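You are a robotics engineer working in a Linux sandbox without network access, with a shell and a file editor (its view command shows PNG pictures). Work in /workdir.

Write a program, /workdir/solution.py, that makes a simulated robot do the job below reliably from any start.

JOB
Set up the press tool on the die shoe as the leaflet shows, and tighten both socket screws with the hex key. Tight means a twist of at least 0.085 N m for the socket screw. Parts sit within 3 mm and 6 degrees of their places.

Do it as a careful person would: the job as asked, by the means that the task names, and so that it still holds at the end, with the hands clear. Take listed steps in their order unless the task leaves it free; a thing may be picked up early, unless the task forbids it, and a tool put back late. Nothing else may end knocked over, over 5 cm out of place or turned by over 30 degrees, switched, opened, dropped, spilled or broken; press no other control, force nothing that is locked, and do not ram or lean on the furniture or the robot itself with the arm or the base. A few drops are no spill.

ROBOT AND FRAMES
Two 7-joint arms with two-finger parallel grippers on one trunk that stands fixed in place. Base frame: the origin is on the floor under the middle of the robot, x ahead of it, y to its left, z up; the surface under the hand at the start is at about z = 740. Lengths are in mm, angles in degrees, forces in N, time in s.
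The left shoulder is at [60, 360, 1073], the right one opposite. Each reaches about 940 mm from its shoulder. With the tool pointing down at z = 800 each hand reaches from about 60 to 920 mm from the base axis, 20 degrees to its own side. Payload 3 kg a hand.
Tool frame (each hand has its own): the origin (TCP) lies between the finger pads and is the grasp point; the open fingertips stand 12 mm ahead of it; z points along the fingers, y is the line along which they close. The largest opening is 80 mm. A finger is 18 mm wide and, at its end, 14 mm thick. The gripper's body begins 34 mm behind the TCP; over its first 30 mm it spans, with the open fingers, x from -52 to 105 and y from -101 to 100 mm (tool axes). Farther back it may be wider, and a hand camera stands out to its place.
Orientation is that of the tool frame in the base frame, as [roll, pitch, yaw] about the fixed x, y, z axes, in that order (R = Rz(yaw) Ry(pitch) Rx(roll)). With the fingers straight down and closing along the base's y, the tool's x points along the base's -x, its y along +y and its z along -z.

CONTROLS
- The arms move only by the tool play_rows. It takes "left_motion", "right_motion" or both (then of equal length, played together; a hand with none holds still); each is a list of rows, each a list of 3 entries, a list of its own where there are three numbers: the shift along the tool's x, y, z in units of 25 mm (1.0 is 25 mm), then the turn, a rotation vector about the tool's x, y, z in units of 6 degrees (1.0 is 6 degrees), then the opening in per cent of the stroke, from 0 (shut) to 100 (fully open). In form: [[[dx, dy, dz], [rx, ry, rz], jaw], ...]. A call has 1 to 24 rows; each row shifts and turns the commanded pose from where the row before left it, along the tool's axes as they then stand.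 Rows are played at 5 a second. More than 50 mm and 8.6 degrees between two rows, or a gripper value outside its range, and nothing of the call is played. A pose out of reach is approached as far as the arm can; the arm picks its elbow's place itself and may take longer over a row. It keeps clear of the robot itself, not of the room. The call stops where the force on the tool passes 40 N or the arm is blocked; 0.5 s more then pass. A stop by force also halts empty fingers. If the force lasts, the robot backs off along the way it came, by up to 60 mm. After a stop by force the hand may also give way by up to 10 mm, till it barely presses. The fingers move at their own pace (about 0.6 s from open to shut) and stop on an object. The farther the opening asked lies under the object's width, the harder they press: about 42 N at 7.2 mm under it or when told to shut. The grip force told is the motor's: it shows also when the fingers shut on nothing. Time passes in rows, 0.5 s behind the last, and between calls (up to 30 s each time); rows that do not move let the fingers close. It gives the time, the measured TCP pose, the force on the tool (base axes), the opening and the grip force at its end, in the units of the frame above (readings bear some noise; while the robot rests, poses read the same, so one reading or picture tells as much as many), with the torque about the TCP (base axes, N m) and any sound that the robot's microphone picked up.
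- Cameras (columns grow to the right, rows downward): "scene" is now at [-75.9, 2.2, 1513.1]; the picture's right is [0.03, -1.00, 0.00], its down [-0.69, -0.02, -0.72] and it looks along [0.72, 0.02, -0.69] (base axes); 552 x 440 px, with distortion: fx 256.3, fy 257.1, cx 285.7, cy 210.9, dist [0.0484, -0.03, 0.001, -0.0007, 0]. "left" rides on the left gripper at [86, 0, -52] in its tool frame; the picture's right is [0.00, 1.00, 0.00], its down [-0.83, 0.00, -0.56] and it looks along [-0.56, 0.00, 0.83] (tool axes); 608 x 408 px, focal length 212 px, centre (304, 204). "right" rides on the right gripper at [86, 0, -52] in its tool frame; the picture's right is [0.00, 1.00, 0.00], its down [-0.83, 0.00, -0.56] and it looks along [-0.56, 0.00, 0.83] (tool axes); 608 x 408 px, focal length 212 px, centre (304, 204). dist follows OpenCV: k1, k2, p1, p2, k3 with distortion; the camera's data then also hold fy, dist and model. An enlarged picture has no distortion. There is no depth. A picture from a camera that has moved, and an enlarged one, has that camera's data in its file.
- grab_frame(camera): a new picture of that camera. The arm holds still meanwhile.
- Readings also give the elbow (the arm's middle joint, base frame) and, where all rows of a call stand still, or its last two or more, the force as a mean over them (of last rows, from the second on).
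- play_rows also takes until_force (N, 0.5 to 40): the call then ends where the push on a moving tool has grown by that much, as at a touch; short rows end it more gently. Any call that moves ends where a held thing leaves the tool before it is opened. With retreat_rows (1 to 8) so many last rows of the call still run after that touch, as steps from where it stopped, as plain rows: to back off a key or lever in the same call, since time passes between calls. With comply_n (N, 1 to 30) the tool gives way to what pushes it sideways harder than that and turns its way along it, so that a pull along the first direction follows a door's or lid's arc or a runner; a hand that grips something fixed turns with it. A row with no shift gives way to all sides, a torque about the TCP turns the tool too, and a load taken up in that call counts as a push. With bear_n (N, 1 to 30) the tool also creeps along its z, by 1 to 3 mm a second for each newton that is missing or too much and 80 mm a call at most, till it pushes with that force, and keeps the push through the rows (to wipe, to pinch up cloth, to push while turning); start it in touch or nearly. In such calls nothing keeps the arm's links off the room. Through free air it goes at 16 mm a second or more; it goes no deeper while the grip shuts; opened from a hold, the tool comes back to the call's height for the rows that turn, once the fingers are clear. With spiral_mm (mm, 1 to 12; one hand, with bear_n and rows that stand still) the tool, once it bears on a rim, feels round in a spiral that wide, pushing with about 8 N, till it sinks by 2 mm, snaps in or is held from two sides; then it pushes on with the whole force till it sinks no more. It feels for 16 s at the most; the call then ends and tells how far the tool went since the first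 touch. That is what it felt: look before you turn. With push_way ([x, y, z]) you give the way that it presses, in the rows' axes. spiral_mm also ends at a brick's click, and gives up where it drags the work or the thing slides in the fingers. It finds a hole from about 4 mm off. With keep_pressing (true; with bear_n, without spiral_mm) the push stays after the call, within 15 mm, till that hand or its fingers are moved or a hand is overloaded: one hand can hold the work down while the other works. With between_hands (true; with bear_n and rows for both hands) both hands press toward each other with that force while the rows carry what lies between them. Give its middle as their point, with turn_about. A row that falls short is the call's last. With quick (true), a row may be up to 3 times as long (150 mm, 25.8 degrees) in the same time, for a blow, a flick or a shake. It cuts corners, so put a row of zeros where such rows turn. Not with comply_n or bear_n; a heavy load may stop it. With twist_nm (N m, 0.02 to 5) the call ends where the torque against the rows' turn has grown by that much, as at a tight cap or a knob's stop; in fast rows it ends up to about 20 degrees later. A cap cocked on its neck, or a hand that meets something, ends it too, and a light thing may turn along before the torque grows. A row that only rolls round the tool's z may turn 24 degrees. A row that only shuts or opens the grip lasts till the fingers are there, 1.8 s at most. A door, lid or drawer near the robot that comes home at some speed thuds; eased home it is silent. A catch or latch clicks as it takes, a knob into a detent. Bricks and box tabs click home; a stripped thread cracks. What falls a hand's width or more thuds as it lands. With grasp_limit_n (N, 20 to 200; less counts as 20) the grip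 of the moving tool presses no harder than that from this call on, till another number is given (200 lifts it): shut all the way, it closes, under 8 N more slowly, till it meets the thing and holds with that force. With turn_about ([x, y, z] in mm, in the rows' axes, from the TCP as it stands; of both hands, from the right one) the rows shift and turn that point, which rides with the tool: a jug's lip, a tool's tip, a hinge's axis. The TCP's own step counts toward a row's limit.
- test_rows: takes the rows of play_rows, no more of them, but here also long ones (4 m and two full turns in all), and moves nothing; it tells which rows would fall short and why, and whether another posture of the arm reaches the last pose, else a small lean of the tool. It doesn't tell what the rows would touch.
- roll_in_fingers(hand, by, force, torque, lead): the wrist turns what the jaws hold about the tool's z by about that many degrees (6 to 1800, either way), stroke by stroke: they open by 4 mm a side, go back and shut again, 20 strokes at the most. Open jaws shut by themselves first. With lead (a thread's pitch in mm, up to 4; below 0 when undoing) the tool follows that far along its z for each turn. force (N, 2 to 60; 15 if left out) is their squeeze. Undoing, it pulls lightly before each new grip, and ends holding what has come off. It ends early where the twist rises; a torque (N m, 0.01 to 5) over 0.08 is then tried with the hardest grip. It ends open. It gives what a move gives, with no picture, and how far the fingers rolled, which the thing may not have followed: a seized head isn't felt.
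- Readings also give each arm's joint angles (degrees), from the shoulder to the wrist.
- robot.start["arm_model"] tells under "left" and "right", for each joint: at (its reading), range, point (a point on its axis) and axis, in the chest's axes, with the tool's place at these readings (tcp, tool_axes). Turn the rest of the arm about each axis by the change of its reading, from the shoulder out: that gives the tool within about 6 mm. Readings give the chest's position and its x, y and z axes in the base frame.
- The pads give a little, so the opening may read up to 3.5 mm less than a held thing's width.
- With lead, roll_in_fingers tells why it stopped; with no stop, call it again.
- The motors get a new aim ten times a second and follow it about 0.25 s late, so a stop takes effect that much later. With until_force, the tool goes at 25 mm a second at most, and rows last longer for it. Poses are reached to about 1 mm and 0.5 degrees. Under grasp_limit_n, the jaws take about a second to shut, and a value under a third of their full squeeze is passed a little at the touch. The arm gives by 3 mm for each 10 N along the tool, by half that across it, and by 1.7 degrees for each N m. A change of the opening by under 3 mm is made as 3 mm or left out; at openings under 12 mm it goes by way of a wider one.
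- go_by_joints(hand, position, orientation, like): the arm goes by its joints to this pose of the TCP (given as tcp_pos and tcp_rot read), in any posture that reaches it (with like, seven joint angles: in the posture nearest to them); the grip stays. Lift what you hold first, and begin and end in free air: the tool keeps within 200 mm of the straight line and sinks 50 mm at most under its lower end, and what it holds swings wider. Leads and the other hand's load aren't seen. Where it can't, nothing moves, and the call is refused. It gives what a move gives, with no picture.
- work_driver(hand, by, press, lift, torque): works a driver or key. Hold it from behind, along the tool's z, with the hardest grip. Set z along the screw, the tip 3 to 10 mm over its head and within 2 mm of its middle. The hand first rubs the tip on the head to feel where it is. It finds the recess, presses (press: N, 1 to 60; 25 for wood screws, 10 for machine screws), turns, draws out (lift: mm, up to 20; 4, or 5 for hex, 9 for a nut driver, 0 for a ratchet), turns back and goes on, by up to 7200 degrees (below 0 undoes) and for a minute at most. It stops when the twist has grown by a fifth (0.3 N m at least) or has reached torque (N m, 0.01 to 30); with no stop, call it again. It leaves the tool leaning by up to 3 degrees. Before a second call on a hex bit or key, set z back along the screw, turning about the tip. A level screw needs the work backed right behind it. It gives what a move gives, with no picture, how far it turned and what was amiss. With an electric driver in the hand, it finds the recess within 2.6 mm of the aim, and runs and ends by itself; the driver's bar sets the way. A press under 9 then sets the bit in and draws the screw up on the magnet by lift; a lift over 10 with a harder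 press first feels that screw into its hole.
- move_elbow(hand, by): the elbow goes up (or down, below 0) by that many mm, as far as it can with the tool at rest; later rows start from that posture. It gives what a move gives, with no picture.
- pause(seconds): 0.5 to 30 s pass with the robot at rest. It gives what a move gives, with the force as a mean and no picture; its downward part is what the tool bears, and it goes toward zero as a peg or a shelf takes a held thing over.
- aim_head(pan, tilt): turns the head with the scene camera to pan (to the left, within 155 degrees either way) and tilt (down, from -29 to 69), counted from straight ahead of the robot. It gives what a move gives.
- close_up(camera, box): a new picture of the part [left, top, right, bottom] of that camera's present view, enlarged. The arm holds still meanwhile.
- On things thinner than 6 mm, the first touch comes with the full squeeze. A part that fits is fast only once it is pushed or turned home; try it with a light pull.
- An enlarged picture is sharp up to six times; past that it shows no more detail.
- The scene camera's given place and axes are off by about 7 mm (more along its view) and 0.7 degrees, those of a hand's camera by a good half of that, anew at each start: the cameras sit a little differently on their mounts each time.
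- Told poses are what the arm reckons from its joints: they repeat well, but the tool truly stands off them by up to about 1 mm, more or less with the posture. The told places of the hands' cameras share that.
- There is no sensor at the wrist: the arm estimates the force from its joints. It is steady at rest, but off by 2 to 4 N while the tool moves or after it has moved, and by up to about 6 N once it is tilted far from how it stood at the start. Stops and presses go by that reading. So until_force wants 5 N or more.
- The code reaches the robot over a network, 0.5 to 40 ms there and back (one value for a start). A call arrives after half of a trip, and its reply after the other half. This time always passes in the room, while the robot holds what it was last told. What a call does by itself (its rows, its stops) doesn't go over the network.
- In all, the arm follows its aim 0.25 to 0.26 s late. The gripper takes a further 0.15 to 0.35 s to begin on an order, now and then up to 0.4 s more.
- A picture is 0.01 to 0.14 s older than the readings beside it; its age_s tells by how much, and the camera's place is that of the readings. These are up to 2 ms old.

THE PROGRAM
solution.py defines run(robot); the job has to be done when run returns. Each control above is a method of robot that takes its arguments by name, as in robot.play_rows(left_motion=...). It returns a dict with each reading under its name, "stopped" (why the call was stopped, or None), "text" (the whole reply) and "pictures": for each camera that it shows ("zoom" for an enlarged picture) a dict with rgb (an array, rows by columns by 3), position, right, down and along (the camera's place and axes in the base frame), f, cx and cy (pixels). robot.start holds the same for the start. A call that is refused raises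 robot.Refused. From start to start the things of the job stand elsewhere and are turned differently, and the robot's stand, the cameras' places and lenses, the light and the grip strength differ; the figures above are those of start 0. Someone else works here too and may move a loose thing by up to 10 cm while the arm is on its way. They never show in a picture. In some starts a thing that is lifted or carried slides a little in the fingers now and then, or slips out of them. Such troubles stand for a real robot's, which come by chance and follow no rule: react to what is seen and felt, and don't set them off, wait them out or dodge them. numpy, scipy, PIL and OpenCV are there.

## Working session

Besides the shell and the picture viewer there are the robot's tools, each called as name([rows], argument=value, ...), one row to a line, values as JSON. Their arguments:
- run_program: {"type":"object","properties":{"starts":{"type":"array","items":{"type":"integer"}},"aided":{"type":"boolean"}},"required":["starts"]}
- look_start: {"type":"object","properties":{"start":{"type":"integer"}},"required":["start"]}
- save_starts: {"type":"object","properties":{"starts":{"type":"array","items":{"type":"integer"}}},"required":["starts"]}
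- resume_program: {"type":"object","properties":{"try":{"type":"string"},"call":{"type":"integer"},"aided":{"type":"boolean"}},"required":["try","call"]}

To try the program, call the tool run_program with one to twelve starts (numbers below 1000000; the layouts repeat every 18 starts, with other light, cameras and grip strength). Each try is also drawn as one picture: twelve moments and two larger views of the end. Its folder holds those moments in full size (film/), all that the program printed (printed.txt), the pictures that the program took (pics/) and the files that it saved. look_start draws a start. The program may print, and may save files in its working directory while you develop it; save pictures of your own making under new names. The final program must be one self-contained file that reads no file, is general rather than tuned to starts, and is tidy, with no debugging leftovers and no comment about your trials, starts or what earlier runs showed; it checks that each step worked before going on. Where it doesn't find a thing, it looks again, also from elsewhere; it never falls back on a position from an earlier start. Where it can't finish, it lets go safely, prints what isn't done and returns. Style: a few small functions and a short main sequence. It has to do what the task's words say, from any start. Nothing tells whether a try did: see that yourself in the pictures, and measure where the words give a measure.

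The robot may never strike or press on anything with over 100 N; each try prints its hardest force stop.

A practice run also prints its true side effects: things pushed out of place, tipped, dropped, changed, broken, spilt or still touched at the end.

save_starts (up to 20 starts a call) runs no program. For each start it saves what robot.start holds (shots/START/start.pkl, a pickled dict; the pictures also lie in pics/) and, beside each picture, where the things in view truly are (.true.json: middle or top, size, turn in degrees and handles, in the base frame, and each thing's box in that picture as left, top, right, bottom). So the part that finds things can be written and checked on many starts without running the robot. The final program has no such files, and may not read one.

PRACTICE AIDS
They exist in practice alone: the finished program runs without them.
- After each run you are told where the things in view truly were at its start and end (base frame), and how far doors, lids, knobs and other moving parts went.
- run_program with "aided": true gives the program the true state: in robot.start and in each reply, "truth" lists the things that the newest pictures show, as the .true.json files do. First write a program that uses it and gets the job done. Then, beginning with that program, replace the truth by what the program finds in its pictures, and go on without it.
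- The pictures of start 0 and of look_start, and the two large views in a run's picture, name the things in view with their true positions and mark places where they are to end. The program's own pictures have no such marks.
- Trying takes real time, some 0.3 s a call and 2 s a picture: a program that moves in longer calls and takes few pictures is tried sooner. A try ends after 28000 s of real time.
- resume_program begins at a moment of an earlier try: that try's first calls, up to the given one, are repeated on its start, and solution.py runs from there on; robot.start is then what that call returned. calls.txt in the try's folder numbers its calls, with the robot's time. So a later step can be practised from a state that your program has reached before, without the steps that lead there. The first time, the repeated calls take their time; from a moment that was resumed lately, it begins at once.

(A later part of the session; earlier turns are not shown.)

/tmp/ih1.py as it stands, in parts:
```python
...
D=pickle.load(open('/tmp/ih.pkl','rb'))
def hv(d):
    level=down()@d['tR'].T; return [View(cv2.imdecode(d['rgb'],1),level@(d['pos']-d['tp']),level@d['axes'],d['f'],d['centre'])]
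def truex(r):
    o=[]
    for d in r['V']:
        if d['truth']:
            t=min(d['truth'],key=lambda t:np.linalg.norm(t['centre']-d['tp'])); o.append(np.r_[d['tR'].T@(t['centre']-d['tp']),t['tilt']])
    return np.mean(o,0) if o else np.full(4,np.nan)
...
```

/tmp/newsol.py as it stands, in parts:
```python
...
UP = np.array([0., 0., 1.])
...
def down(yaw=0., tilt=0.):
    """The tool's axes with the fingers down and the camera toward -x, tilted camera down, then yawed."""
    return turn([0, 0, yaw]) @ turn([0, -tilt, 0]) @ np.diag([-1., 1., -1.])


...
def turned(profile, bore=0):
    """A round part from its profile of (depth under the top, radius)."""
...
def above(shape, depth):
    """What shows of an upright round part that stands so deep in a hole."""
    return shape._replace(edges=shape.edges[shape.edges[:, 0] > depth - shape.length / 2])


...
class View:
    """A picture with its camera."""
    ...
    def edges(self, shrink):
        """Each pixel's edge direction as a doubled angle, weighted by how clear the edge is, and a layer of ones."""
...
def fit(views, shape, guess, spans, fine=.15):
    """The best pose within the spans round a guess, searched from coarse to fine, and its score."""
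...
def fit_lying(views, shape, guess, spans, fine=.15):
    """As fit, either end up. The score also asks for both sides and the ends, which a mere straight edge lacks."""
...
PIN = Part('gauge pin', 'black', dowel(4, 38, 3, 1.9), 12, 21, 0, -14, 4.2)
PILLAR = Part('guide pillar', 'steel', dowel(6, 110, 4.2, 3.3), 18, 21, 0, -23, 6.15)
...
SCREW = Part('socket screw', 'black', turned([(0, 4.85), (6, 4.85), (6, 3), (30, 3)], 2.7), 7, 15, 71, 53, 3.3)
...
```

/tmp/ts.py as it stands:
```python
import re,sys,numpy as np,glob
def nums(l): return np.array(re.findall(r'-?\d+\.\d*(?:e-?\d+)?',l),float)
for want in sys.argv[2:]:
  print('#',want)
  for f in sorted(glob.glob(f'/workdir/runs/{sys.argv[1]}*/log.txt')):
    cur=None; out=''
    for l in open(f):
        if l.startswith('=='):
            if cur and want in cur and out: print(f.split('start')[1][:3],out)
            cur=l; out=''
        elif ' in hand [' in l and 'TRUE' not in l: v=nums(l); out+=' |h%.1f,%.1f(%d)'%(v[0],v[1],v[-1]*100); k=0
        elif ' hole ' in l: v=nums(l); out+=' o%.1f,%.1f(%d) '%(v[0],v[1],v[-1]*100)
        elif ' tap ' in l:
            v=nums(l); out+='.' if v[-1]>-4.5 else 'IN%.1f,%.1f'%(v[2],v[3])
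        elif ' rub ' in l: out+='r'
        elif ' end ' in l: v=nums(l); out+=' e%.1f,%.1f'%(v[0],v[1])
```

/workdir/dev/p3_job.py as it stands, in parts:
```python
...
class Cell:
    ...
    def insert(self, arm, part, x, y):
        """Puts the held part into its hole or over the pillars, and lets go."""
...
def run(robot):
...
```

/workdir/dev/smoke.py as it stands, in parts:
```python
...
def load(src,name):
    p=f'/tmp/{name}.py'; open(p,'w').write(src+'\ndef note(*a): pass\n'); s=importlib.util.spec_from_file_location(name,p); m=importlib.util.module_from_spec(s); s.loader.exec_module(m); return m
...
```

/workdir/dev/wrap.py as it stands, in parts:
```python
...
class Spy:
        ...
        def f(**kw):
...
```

View /tmp/m.png

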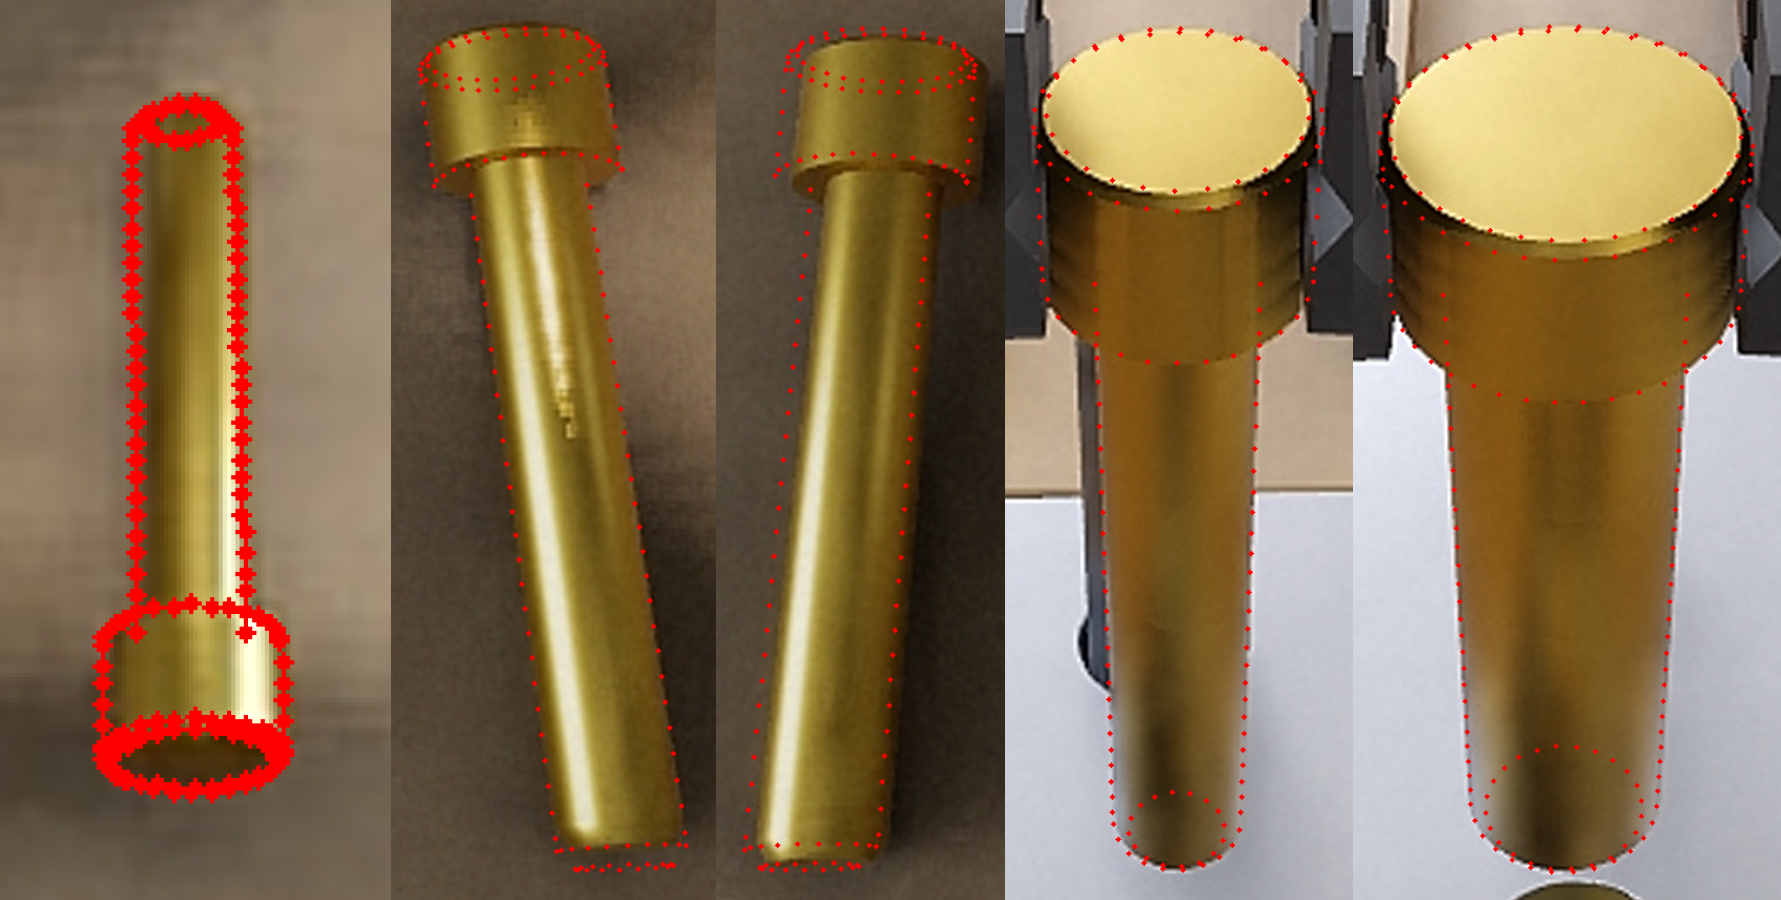

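```bash
cd /workdir && cat > /tmp/ih3.py <<'E'
import sys; sys.path.insert(0,'/tmp')
from ih1 import *
from multiprocessing import Pool
SH={'small punch':turned([(0,5.9),(.6,6.5),(9,6.5),(9,4),(50.8,4),(52,2.8)]),'large punch':turned([(0,8.4),(.6,9),(9,9),(9,6.3),(50.8,6.3),(52,5.1)])}
def one(i):
    r=D[i]; sh=SH[r['name']]; d=r['V'][1]; v=hv(d); v2=hv(r['V'][0])+v; g=np.r_[down()@(d['tip']*[0,0,1])+UP*26,0,90]
    foot=sh._replace(edges=sh.edges[sh.edges[:,0]<-6]); head=sh._replace(edges=sh.edges[sh.edges[:,0]>16.5]); o=[]
    for vv,s,sp in (v,foot,[7,1,0,0,0]),(v2,foot,[7,1,0,0,0]),(v2,head,[4,1,0,0,0]),(v2,sh,[3,1,3,0,0]):
        p,m=fit(vv,s,g,sp); o.append(np.r_[down()@(p[:3]-26*UP)-d['tip']*[0,0,1],m])
    t=r['taps'][-1]; ok=t[-1]<-4.5
    need=r['h'][0]-(d['tR'].T@np.r_[t[2:4],0])[0]
    return '%s %s a%d true %4.1f z%4.1f t%.0f | foot1 %4.1f,%4.1f(%d) foot2 %4.1f,%4.1f(%d) head %4.1f,%4.1f(%d) all %4.1f z%4.1f | %s %.1f'%(r['run'],r['name'][0],r['att'],truex(r)[0],truex(r)[2]+26-d['tip'][2],truex(r)[3],*[x for k in range(3) for x in (o[k][0],o[k][1],o[k][3]*100)],o[3][0],o[3][2],'IN at' if ok else 'miss',need)
I=[i for i,r in enumerate(D) if r['name'] in SH and r['run']>='500' and r['att']<2 and r['taps']]
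with Pool(8) as P: print('\n'.join(sorted(P.map(one,I),key=lambda l:l[4])))
E
python3 /tmp/ih3.py
```

```text
500 l a0 true  0.4 z 1.1 t0 | foot1 -7.1, 1.1(41) foot2  1.2, 0.4(48) head  1.0, 0.4(43) all  0.4 z 0.5 | IN at 0.5
501 l a0 true  1.4 z-1.7 t0 | foot1  0.2, 0.0(58) foot2  0.2, 0.4(55) head -1.9, 0.2(30) all  1.9 z-2.4 | miss -0.1
501 l a1 true  1.2 z 0.4 t0 | foot1  1.7, 0.2(62) foot2  1.8, 0.1(49) head  1.2,-0.1(42) all  1.6 z-0.3 | miss -2.5
501 l a0 true -0.3 z-1.0 t0 | foot1 -1.1, 0.2(61) foot2 -1.1,-0.2(52) head -1.9,-0.1(34) all  0.0 z-1.6 | IN at -0.2
503 l a0 true  0.1 z-1.3 t1 | foot1 -0.6, 0.8(61) foot2 -0.6, 0.9(53) head -2.2,-0.1(32) all  0.7 z-1.6 | IN at -0.2
504 l a0 true -0.7 z-0.3 t0 | foot1 -0.5,-0.1(54) foot2 -0.5, 0.1(55) head -0.7,-0.7(38) all  0.2 z-0.8 | IN at -0.3
504 l a0 true -1.2 z 1.7 t0 | foot1 -2.7,-0.1(43) foot2  0.7,-0.3(47) head  1.1,-0.6(41) all  0.1 z 0.8 | IN at 0.1
505 l a0 true -0.3 z-0.7 t0 | foot1  0.2, 0.1(54) foot2  0.2,-0.3(52) head -0.4, 0.3(43) all  0.6 z-0.8 | IN at -0.6
506 l a0 true -0.1 z-0.6 t0 | foot1 -0.2, 0.7(61) foot2  0.0, 0.8(56) head -0.4, 0.1(37) all  0.5 z-0.7 | IN at -0.1
507 l a0 true -1.2 z 0.6 t0 | foot1 -0.7,-0.1(66) foot2 -0.8,-0.2(58) head -1.6, 0.2(40) all -0.3 z-0.8 | miss 0.2
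507 l a1 true -0.9 z 0.6 t0 | foot1 -0.8, 0.1(63) foot2 -0.9, 0.1(60) head -1.3, 0.3(39) all -0.3 z-0.7 | IN at -2.7
508 l a0 true -1.9 z 0.1 t0 | foot1 -1.2,-0.3(58) foot2 -1.2,-0.2(50) head -2.1,-0.4(44) all -0.7 z-1.0 | miss -0.2
508 l a1 true -1.6 z-0.1 t0 | foot1 -1.5,-0.2(58) foot2 -1.5,-0.1(52) head -2.2,-0.3(44) all -1.0 z-0.9 | miss -1.9
508 l a0 true -0.5 z-0.2 t1 | foot1 -0.5, 0.3(61) foot2 -0.6, 0.4(52) head -1.4,-0.3(43) all -1.0 z-0.2 | IN at -0.1
509 l a0 true -0.2 z-0.5 t0 | foot1 -0.5,-0.3(68) foot2 -0.4,-0.4(57) head -1.1,-0.2(39) all  0.2 z-0.9 | IN at 0.0
510 l a0 true -1.6 z-1.3 t0 | foot1 -1.2,-0.2(60) foot2 -1.2,-0.5(58) head -2.0,-0.5(36) all -0.1 z-1.5 | miss -0.2
510 l a1 true -1.0 z-0.8 t1 | foot1 -0.5,-0.4(63) foot2 -0.5,-0.5(57) head -1.1,-0.6(39) all  0.0 z-0.8 | miss -3.9
510 l a0 true  0.3 z-1.0 t0 | foot1  0.8, 0.0(54) foot2  0.7, 0.3(52) head  0.1,-0.6(34) all  2.0 z-1.5 | IN at -0.0
511 l a0 true -0.1 z-0.5 t0 | foot1 -0.0, 0.6(62) foot2 -0.0, 0.5(52) head -0.7, 0.3(37) all  0.4 z-0.9 | IN at -0.2
500 s a0 true -0.4 z 0.0 t1 | foot1 -0.4, 0.5(48) foot2 -0.5,-0.2(47) head -1.3, 0.6(41) all -0.3 z-0.8 | miss -0.0
500 s a1 true -0.5 z 0.2 t1 | foot1 -0.1, 0.4(45) foot2 -0.3,-0.1(50) head -1.1, 0.4(46) all -0.2 z-0.6 | IN at -0.9
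500 s a0 true  0.5 z 0.3 t1 | foot1 -0.4, 0.1(51) foot2 -0.4,-0.0(52) head -0.4, 0.4(36) all -0.4 z-0.0 | IN at -0.5
501 s a0 true  0.8 z-0.3 t0 | foot1  0.4, 0.1(61) foot2  0.4, 0.0(52) head  0.1, 0.1(41) all  0.4 z-0.2 | IN at 0.4
501 s a0 true  0.6 z-0.2 t0 | foot1  0.1, 0.3(58) foot2  0.1, 0.3(51) head -0.5, 0.1(38) all  0.4 z-0.7 | IN at -0.2
502 s a0 true -0.5 z-0.4 t1 | foot1 -0.5, 0.3(62) foot2 -0.4, 0.4(56) head -0.5, 0.2(41) all -0.5 z-0.1 | miss -0.5
502 s a1 true -0.4 z-0.4 t1 | foot1 -0.2, 0.4(63) foot2 -0.2, 0.4(55) head -1.1, 0.2(39) all  0.1 z-0.8 | miss 0.0
502 s a0 true -0.7 z-0.2 t1 | foot1 -0.2, 0.1(50) foot2 -0.1,-0.1(43) head -1.0, 0.3(46) all -1.3 z 0.2 | IN at -0.1
503 s a0 true  0.5 z-0.3 t0 | foot1  0.8,-0.1(58) foot2  0.7,-0.2(50) head  0.3, 0.2(36) all  0.8 z-0.3 | miss 0.1
503 s a1 true  0.4 z-0.1 t1 | foot1  1.3,-0.3(59) foot2  1.3,-0.2(51) head  0.2, 0.1(39) all  0.4 z-0.1 | IN at 1.5
503 s a0 true  0.3 z-1.2 t1 | foot1 -0.7, 0.4(62) foot2 -0.7, 0.5(55) head -1.5, 0.2(31) all  0.0 z-0.9 | IN at 0.2
504 s a0 true -0.2 z-0.4 t0 | foot1 -0.4,-0.2(54) foot2 -0.4,-0.2(47) head -0.6,-0.8(37) all  0.2 z-0.7 | IN at -0.0
504 s a0 true  0.1 z-1.0 t2 | foot1 -0.5, 1.1(49) foot2 -0.5, 0.9(48) head -0.4,-0.8(34) all -0.3 z-0.4 | miss 0.1
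504 s a1 true  0.1 z 0.4 t1 | foot1  1.2, 0.2(51) foot2  1.0, 0.2(48) head  0.5,-0.7(42) all  1.0 z-0.4 | IN at 0.0
505 s a0 true -0.6 z-0.1 t0 | foot1 -0.8, 0.2(65) foot2 -0.8, 0.2(54) head -0.9, 0.3(39) all -0.6 z-0.3 | miss -0.2
505 s a1 true -0.8 z-0.9 t0 | foot1 -0.8, 0.1(61) foot2 -0.7, 0.1(51) head -1.0, 0.2(40) all -0.3 z-0.6 | IN at -1.9
505 s a0 true  0.1 z-0.5 t0 | foot1 -0.3, 0.1(61) foot2 -0.2, 0.1(48) head -0.0, 0.1(38) all -0.1 z 0.1 | IN at 0.5
506 s a0 true  8.8 z-2.2 t20 | foot1  7.7, 0.4(53) foot2 10.0, 0.4(54) head -4.3, 0.2(18) all  1.5 z-4.1 | miss 0.0
506 s a1 true  9.5 z 1.0 t22 | foot1  9.5, 0.2(60) foot2  9.7, 0.2(56) head -0.0,-0.1(19) all  2.4 z-1.5 | IN at 8.3
506 s a0 true  0.9 z-1.0 t0 | foot1  0.5, 0.6(50) foot2  0.6, 0.1(46) head -0.5,-0.2(34) all  1.5 z-1.3 | miss 0.1
506 s a1 true  1.2 z-0.0 t1 | foot1  1.5, 0.8(53) foot2  1.6, 0.1(52) head  0.8, 0.1(42) all  1.9 z-0.8 | IN at 1.3
506 s a0 true  1.4 z 0.0 t0 | foot1  1.4, 0.0(50) foot2  1.5, 0.1(50) head  1.1, 0.1(39) all  1.7 z-0.4 | miss 0.4
506 s a1 true  1.6 z-0.2 t0 | foot1  1.2, 0.2(53) foot2  1.5, 0.2(48) head  1.2, 0.2(33) all  1.3 z-0.1 | IN at 2.0
507 s a0 true -1.0 z 1.1 t0 | foot1 -0.6, 0.3(68) foot2 -0.5, 0.2(60) head -0.2, 0.3(39) all -0.6 z 0.2 | IN at 0.2
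507 s a0 true -1.2 z 1.6 t1 | foot1 -0.0,-0.2(61) foot2 -0.1,-0.2(56) head  0.6, 0.5(35) all -0.7 z 0.8 | miss 0.0
507 s a1 true -0.5 z 1.3 t1 | foot1  0.6, 0.2(66) foot2  0.6, 0.2(59) head -0.2, 0.1(38) all -0.3 z 0.1 | IN at -0.4
507 s a0 true -1.1 z 0.9 t1 | foot1 -1.1,-0.4(60) foot2 -1.0,-0.5(56) head -1.0, 0.1(40) all -3.2 z 1.3 | miss -0.1
507 s a1 true -0.9 z 0.6 t0 | foot1 -0.8, 0.3(63) foot2 -0.9, 0.3(56) head -1.5, 0.2(38) all -0.5 z-0.6 | IN at -1.9
508 s a0 true -0.6 z 0.5 t0 | foot1 -0.7,-0.4(59) foot2 -0.7,-0.4(53) head -0.8,-0.2(43) all -0.3 z-0.4 | miss 0.2
508 s a1 true -0.8 z 0.1 t0 | foot1 -0.4,-0.9(51) foot2 -0.5,-0.6(44) head -1.1,-0.3(40) all -0.5 z-0.4 | IN at -1.3
508 s a0 true  0.5 z-0.9 t1 | foot1 -0.6, 0.0(61) foot2 -0.6, 0.1(52) head -1.0,-0.2(37) all  0.2 z-0.9 | IN at 0.4
509 s a0 true -0.4 z 0.3 t0 | foot1  0.1,-0.4(58) foot2 -0.1,-0.4(46) head -0.9,-0.4(30) all -0.1 z-0.5 | IN at -0.3
509 s a0 true  0.4 z-0.8 t1 | foot1 -0.2, 0.0(61) foot2 -0.2, 0.0(52) head -0.8,-0.6(29) all  0.5 z-1.1 | IN at -0.3
510 s a0 true -0.8 z-0.7 t0 | foot1 -0.5,-0.5(54) foot2 -0.4,-0.3(50) head -0.0,-0.7(33) all -0.8 z 0.6 | IN at -0.2
510 s a0 true -0.8 z-0.9 t1 | foot1 -0.7, 1.0(46) foot2 -0.6, 0.2(46) head -0.1,-0.8(34) all -1.0 z 0.2 | IN at -0.1
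510 s a0 true -1.5 z 1.1 t1 | foot1 -0.2,-0.4(53) foot2  0.1,-0.3(45) head  0.7,-0.6(42) all -0.8 z 1.1 | miss 0.3
510 s a1 true -1.7 z-0.2 t1 | foot1 -1.1,-0.3(53) foot2 -1.1,-0.2(49) head -1.3,-0.6(41) all -0.8 z-0.4 | IN at -1.6
511 s a0 true -1.4 z-0.9 t0 | foot1 -0.8, 0.3(55) foot2 -0.8, 0.3(47) head -1.2, 0.3(36) all -0.2 z-0.8 | miss 0.3
511 s a1 true -1.0 z 0.3 t0 | foot1 -0.4, 0.2(57) foot2 -0.5, 0.2(51) head -0.4, 0.4(45) all -0.4 z-0.0 | IN at -1.6
511 s a0 true  0.6 z-1.3 t0 | foot1  0.9, 0.3(57) foot2  0.7, 0.3(53) head -0.1, 0.2(38) all  1.1 z-0.8 | miss 0.1
511 s a1 true  0.4 z-0.6 t0 | foot1  1.3, 0.4(54) foot2  1.2, 0.4(44) head  0.5, 0.3(40) all  1.5 z-0.7 | IN at 1.6
```

```bash
cd /workdir; python3 /tmp/ts.py 057 "guide pillar" "gauge pin" "socket screw" button plate spring | grep -E "^#|\) \." | cut -c1-330; cat > /tmp/ih4.py <<'E'
import sys; sys.path.insert(0,'/tmp')
from ih1 import *
from multiprocessing import Pool
SH={'guide pillar':[PILLAR.shape],'gauge pin':[PIN.shape],'socket screw':[SCREW.shape,turned([(0, 4.85), (6, 4.85), (6, 3), (29.2,3),(30, 2.2)])]}
def one(i):
    r=D[i]; d=r['V'][1]; v=hv(d); v2=hv(r['V'][0])+v; o=[]
    for sh in SH[r['name']]:
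        g=np.r_[down()@(d['tip']*[0,0,1])+UP*sh.length/2,0,90]; foot=sh._replace(edges=sh.edges[sh.edges[:,0]<20-sh.length/2])
        for vv in v,v2:
            p,m=fit(vv,foot,g,[7,1,0,0,0]); o.append(np.r_[-p[0],p[1],m])
    return r['name'],np.array(o),truex(r)
I=[i for i,r in enumerate(D) if r['name'] in SH and r['run']>='500' and r['att']<1]
with Pool(8) as P: R=P.map(one,I)
for n in SH:
    O=np.array([o for k,o,t in R if k==n]); T=np.array([t for k,o,t in R if k==n]); print(n,'\n true',T[:,0])
    for j in range(O.shape[1]): print('  est',O[:,j,0],'y sd %.2f score %.2f'%(O[:,j,1].std(),O[:,j,2].mean()))
E
python3 /tmp/ih4.py
```

```text
# guide pillar
502  |h0.0,-0.5(48) o-0.7,-0.2(49) . |h-1.9,0.1(52) o-0.3,-0.1(56) IN0.1,0.2 e0.7,2.0
502  |h0.0,-0.4(36) o-0.7,0.3(50) . |h-3.0,0.1(53) o-0.1,-0.1(52) ........... |h4.8,0.5(56) o-0.2,-0.4(37) IN-0.5,0.0 e0.1,-0.2
503  |h0.0,-0.3(34) o0.5,0.6(68) . |h-2.0,-0.1(54) o0.8,0.4(69) IN-0.1,0.1 e-0.1,-0.2
507  |h0.0,-0.8(48) o-1.1,0.8(53) . |h-1.0,0.1(55) o-0.8,0.3(68) IN-0.1,0.1 e0.8,0.8
# gauge pin
503  |h0.0,-0.1(63) o-0.3,0.4(74) . |h2.3,0.1(66) o-0.3,0.1(73) IN0.2,0.0 e-1.1,-0.3
509  |h0.0,-0.1(59) o0.4,0.2(80) . |h0.7,-0.1(63) o-0.3,-0.1(76) IN-0.5,0.2 e-0.7,0.2
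511  |h0.0,0.1(51) o-0.0,0.0(81) . |h0.5,-0.0(56) o0.2,-0.1(59) ..IN1.4,0.1 e-0.5,-0.1
# socket screw
505  |h0.0,0.4(41) o0.1,0.0(57) .IN-0.2,-1.0r e0.2,-1.2
508  |h0.0,-0.3(52) o0.0,0.7(57) .IN-0.2,-1.0 e-0.1,-0.9
510  |h0.0,0.1(39) o1.4,-0.3(37) ........... |h-0.5,0.1(54) o1.7,-0.3(38) ........... |h0.4,0.3(47) o2.3,-0.7(38) ........... |h0.0,-0.3(62) o1.9,0.4(70) IN-0.1,0.5 e-0.6,-0.1
511  |h0.0,-0.4(38) o-0.2,0.6(39) ..IN0.2,1.0 e-0.4,0.6
# button
500  |h0.0,0.1(49) o0.4,0.1(69) . e-0.0,-0.1
500  |h0.0,0.4(30) o0.1,-0.2(76) . e0.2,0.9
500  |h0.0,0.8(14) o0.3,-0.2(44) . e0.3,-1.0
502  |h0.0,0.1(39) o-0.2,0.1(77) . |h-0.3,0.3(53) o-0.4,-0.0(82) .. e0.1,-1.4
503  |h0.0,0.3(43) o-0.4,-0.1(73) . e0.4,-0.7
505  |h0.0,-0.0(32) o-0.0,-0.4(55) . e0.4,-0.0
507  |h0.0,0.0(41) o0.2,0.2(66) . e0.4,0.6
508  |h0.0,-0.1(25) o0.4,0.1(77) . |h-2.0,-0.3(54) o-0.0,0.1(79) IN0.2,-0.7 e-0.1,-0.2
509  |h0.0,-0.3(51) o-0.1,0.0(71) . |h0.0,-0.5(48) o-0.3,-0.1(56) . e0.1,-0.3
510  |h0.0,-0.5(56) o-0.2,-0.0(54) . e0.2,-0.2
# plate
# spring
guide pillar 
 true [-0.6 -0.1  0.9 -1.2  0.5  1.3 -0.  -1.9 -0.4 -0.6 -0.4 -0.6 -0.1  0.3 -2.1 -0.7 -0.7  0.4 -0.7 -1.7 -0.6 -0.9  1.5  0.6]
  est [ 0.1  0.4 -4.6 -0.5 -3.5 -3.6  0.5 -1.1 -5.6 -0.1 -5.7 -0.2 -5.5 -4.7 -5.1  0.3 -3.6  1.   0.4 -1.  -6.4 -0.6 -2.7  1.3] y sd 0.40 score 0.48
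  est [ 0.1  0.4 -6.5 -1.7  1.2 -4.   0.5 -1.9 -6.2 -7.5 -5.9 -5.6 -7.7 -8.3 -0.7 -4.6 -3.9 -4.4 -5.9 -7.2 -5.8 -7.9  2.1 -3.8] y sd 0.38 score 0.42
gauge pin 
 true [-0.9  0.2 -0.5 -0.6 -0.3 -0.3  0.3 -0.3 -0.5 -0.1  0.6 -0.3  0.4 -0.5  0.5 -0.5 -0.8 -0.9 -0.3 -0.1 -0.6 -1.7 -0.8 -0.6]
  est [-0.  -0.2  0.1  0.   0.4 -0.2  2.8 -0.9 -0.3 -0.4  0.7  0.4  0.2 -0.4 -0.1  0.8  0.  -0.6 -0.5  1.2 -0.5 -0.2  1.   0.1] y sd 0.20 score 0.63
  est [-0.  -0.1  0.1 -0.1  0.4 -0.2  2.8 -0.7 -0.3 -0.2  0.6  0.2  0.2 -0.5 -0.1  0.7  0.2 -0.5 -0.5  1.2 -0.4 -0.3  0.9  0.2] y sd 0.22 score 0.60
socket screw 
 true [ 20.8   0.6  -0.7 -20.5  21.8   0.5  21.1  -0.   20.2  -0.3  20.1  -0.2  19.4  -0.9  -1.4  -0.8 -20.3  -0.4   0.2 -21.1  20.   18.8   0.5]
  est [-2.2 -1.9 -1.5 -1.5 -1.5 -0.7 -2.3 -2.1 -1.7 -2.4 -2.4 -2.3 -1.8 -1.9 -2.7 -2.8 -1.5 -2.2 -1.9 -1.9 -1.4 -1.9 -2. ] y sd 0.33 score 0.65
  est [-2.2 -1.9 -1.4 -1.5 -1.4 -0.7 -2.3 -1.7 -1.7 -2.3 -2.2 -1.9 -2.1 -1.8 -2.7 -2.8 -1.6 -2.2 -1.8 -1.3 -1.5 -2.  -1.9] y sd 0.27 score 0.58
  est [-1.3 -1.3 -0.7 -0.8 -0.8  0.1 -1.5 -1.3 -1.  -1.3 -1.6 -1.5 -1.  -1.  -1.9 -1.6 -0.7 -0.8 -1.1 -0.5 -0.6 -1.2 -1.6] y sd 0.33 score 0.59
  est [-1.4 -0.6 -0.6 -0.3 -0.6  0.1 -1.1 -0.8 -1.  -1.6 -1.  -1.  -0.9 -1.  -1.8 -2.  -0.6 -1.  -0.5 -0.5 -0.2 -0.7 -1.6] y sd 0.28 score 0.54
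```

```bash
cd /workdir && cat > /tmp/ih5.py <<'E'
import sys,re,glob; sys.path.insert(0,'/tmp')
from ih1 import *
from multiprocessing import Pool
np.set_printoptions(precision=2)
def nums(l): return np.array(re.findall(r'-?\d+\.\d*(?:e-?\d+)?',l),float)
def models(R,r):
    b=turned([(0,R),(9,R),(9,r),(50.8,r),(52,r-1.2)]); c=turned([(0,R-.6),(.6,R),(9,R),(9,r),(50.8,r),(52,r-1.2)])
    return [turned([(0,R),(9,R),(9,r),(52,r)]),b,c,c._replace(edges=c.edges[(abs(c.edges[:,0]-25.4)>.1)])]
SH={'small punch':models(6.5,4),'large punch':models(9,6.3)}
def one(run):
    L=pickle.load(open(run+'/log.pkl','rb'))[:-1]; idx={int(d['tag'].split()[0]):i for i,d in enumerate(L)}; out=[]
    W=lambda ds:[View(cv2.imdecode(d['rgb'],1),d['pos'],d['axes'],d['f'],d['centre']) for d in ds]
    SV=W([d for d in L if 'survey' in d['tag']][8:12])
    for l in open(run+'/log.txt'):
        if ' inspect ' in l and "punch'" in l:
            name=l.split("'")[1]; v=nums(l); i=idx[int(l.split()[0])]; V=W(L[i-1:i+1]); p=v[5:10]
            if v[-1]<.3: continue
            if p[4]!=90: print(run[-3:],'lying',[(f[0],round(f[1],2)) for f in [fit_lying(V,s,p,[2,2,2,3,3]) for s in SH[name]]]); continue
            if abs(p[2]-771)>3: continue
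            t=min(L[i]['truth'],key=lambda t:np.linalg.norm(t['centre']-p[:3]))['centre']
            out.append([np.r_[(f:=fit(V,above(s,21),p,[5,5,4,0,0]))[0][:3]-t,f[1],fit(SV,above(s,21),p,[2,2,2,0,0],.4)[1]] for s in SH[name]])
    return out
with Pool(8) as P: O=np.array(sum(P.map(one,sorted(glob.glob('/workdir/runs/057_start*'))),[]))
print(O.mean(0),O.std(0),O.min(0)[:,3:],sep='\n')
E
python3 /tmp/ih5.py; grep -h " ref " runs/057*/log.txt | sed -e 's/.* \([-0-9.]*\) *\]/\1/' | tr '\n' ' '
```

```text
505 lying [(array([461.93,  39.77, 743.24, 158.94,   0.16]), np.float64(0.54)), (array([462.08,  39.72, 743.37, 159.01,  -0.89]), np.float64(0.54)), (array([461.99,  39.76, 743.41, 159.08,  -0.83]), np.float64(0.47)), (array([462.08,  39.72, 743.47, 159.07,  -0.85]), np.float64(0.56))]
505 lying [(array([545.85,  18.31, 744.86,   1.07,   5.22]), np.float64(0.48)), (array([545.77,  18.32, 744.96,   1.03,   5.56]), np.float64(0.41)), (array([546.09,  18.3 , 744.85,   1.15,   5.32]), np.float64(0.38)), (array([545.81,  18.28, 744.88,   1.06,   5.83]), np.float64(0.41))]
506 lying [(array([736.  ,  38.12, 828.28,  91.56,   4.  ]), np.float64(0.5)), (array([736.  ,  38.14, 828.31,  91.55,   4.01]), np.float64(0.46)), (array([735.98,  38.92, 828.37,  91.54,   3.91]), np.float64(0.44)), (array([735.99,  38.97, 828.38,  91.6 ,   3.96]), np.float64(0.41))]
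[[-0.03  0.23 -0.41  0.48  0.4 ]
 [-0.03  0.23 -0.41  0.48  0.4 ]
 [-0.05  0.16  0.18  0.52  0.43]
 [-0.06  0.13  0.21  0.51  0.39]]
[[0.51 0.57 0.53 0.03 0.03]
 [0.51 0.57 0.53 0.03 0.03]
 [0.51 0.57 0.57 0.05 0.03]
 [0.51 0.56 0.55 0.04 0.02]]
[[0.42 0.32]
 [0.42 0.32]
 [0.42 0.35]
 [0.41 0.33]]
-0.49 -0.34 0.73 -0.28 -0.07 0.34  -0.63 0.33 -1.34 0.38 0.29  0.13 0.21 -0.79  0.04 -0.67 -0.19   -0.13 0.38 -2.49 
```

```bash
cd /workdir && ls dev dev/bak && wc -l dev/p1_eye.py dev/p2_arm.py dev/p3_job.py && cat dev/final.py dev/mk.sh dev/ed.py
```

```text
dev:
a1.py
bak
base.py
core.py
det.py
det2.py
ed.py
ev1.py
eye.py
final.py
h1.py
ld.py
lf.sh
lg.py
mk.sh
mont.py
obs.pkl
off.py
offp.py
ortho.py
p1_eye.py
p2_arm.py
p3_job.py
plot.py
pm.py
prof.py
sh.py
smoke.py
sv.py
t0.py
t1.py
t10.py
t11.py
t12.py
t13.py
t14.py
t15.py
t16.py
t17.py
t18.py
t19.py
t2.py
t20.py
t21.py
t22.py
t23.py
t24.py
t3.py
t4.py
t5.py
t6.py
t7.py
t8.py
t9.py
vis.py
wrap.py

dev/bak:
c10
c11
c12
c13
c6
c7
c8
c9
p1_eye.py
p2_arm.py
p3_job.py
  321 dev/p1_eye.py
  211 dev/p2_arm.py
  640 dev/p3_job.py
 1172 total
"""Builds the tidy solution.py: the three parts without the note() lines."""
import re, ast
src = ''.join(open(f'/workdir/dev/{p}').read() for p in ('p1_eye.py', 'p2_arm.py', 'p3_job.py'))
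src = re.sub(r'(?m)^ *note\(.*\)\n', '', src)
assert 'note(' not in src
ast.parse(src)
open('/workdir/solution.py', 'w').write(src)
print(len(src.splitlines()), 'lines, widest', max(map(len, src.splitlines())))
#!/bin/bash
# mk.sh [test snippet]: builds the logging version
cd /workdir; cat dev/p1_eye.py dev/p2_arm.py dev/p3_job.py dev/wrap.py $1 > solution.py; python3 -c "import solution"
def sub(path, a, b):
    s = open(path).read(); assert s.count(a) == 1, (path, a[:60], s.count(a)); open(path, 'w').write(s.replace(a, b))
def between(path, a, b, new):
    s = open(path).read(); i = s.index(a); j = s.index(b, i); open(path, 'w').write(s[:i] + new + s[j:])
P1, P2, P3 = 'dev/p1_eye.py', 'dev/p2_arm.py', 'dev/p3_job.py'
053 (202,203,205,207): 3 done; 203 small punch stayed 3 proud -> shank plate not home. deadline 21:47
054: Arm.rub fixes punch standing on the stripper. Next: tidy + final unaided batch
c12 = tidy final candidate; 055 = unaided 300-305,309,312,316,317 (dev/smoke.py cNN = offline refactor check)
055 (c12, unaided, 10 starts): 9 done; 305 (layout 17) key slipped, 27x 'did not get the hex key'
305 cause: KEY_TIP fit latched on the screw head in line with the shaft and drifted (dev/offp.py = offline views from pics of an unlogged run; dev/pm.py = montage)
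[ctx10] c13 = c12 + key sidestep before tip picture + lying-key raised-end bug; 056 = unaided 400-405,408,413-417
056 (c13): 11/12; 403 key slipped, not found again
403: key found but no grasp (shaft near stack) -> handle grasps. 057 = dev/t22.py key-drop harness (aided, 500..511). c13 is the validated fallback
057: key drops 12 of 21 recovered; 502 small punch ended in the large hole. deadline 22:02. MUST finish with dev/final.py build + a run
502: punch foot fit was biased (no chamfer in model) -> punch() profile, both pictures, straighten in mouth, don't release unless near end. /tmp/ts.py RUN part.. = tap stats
```

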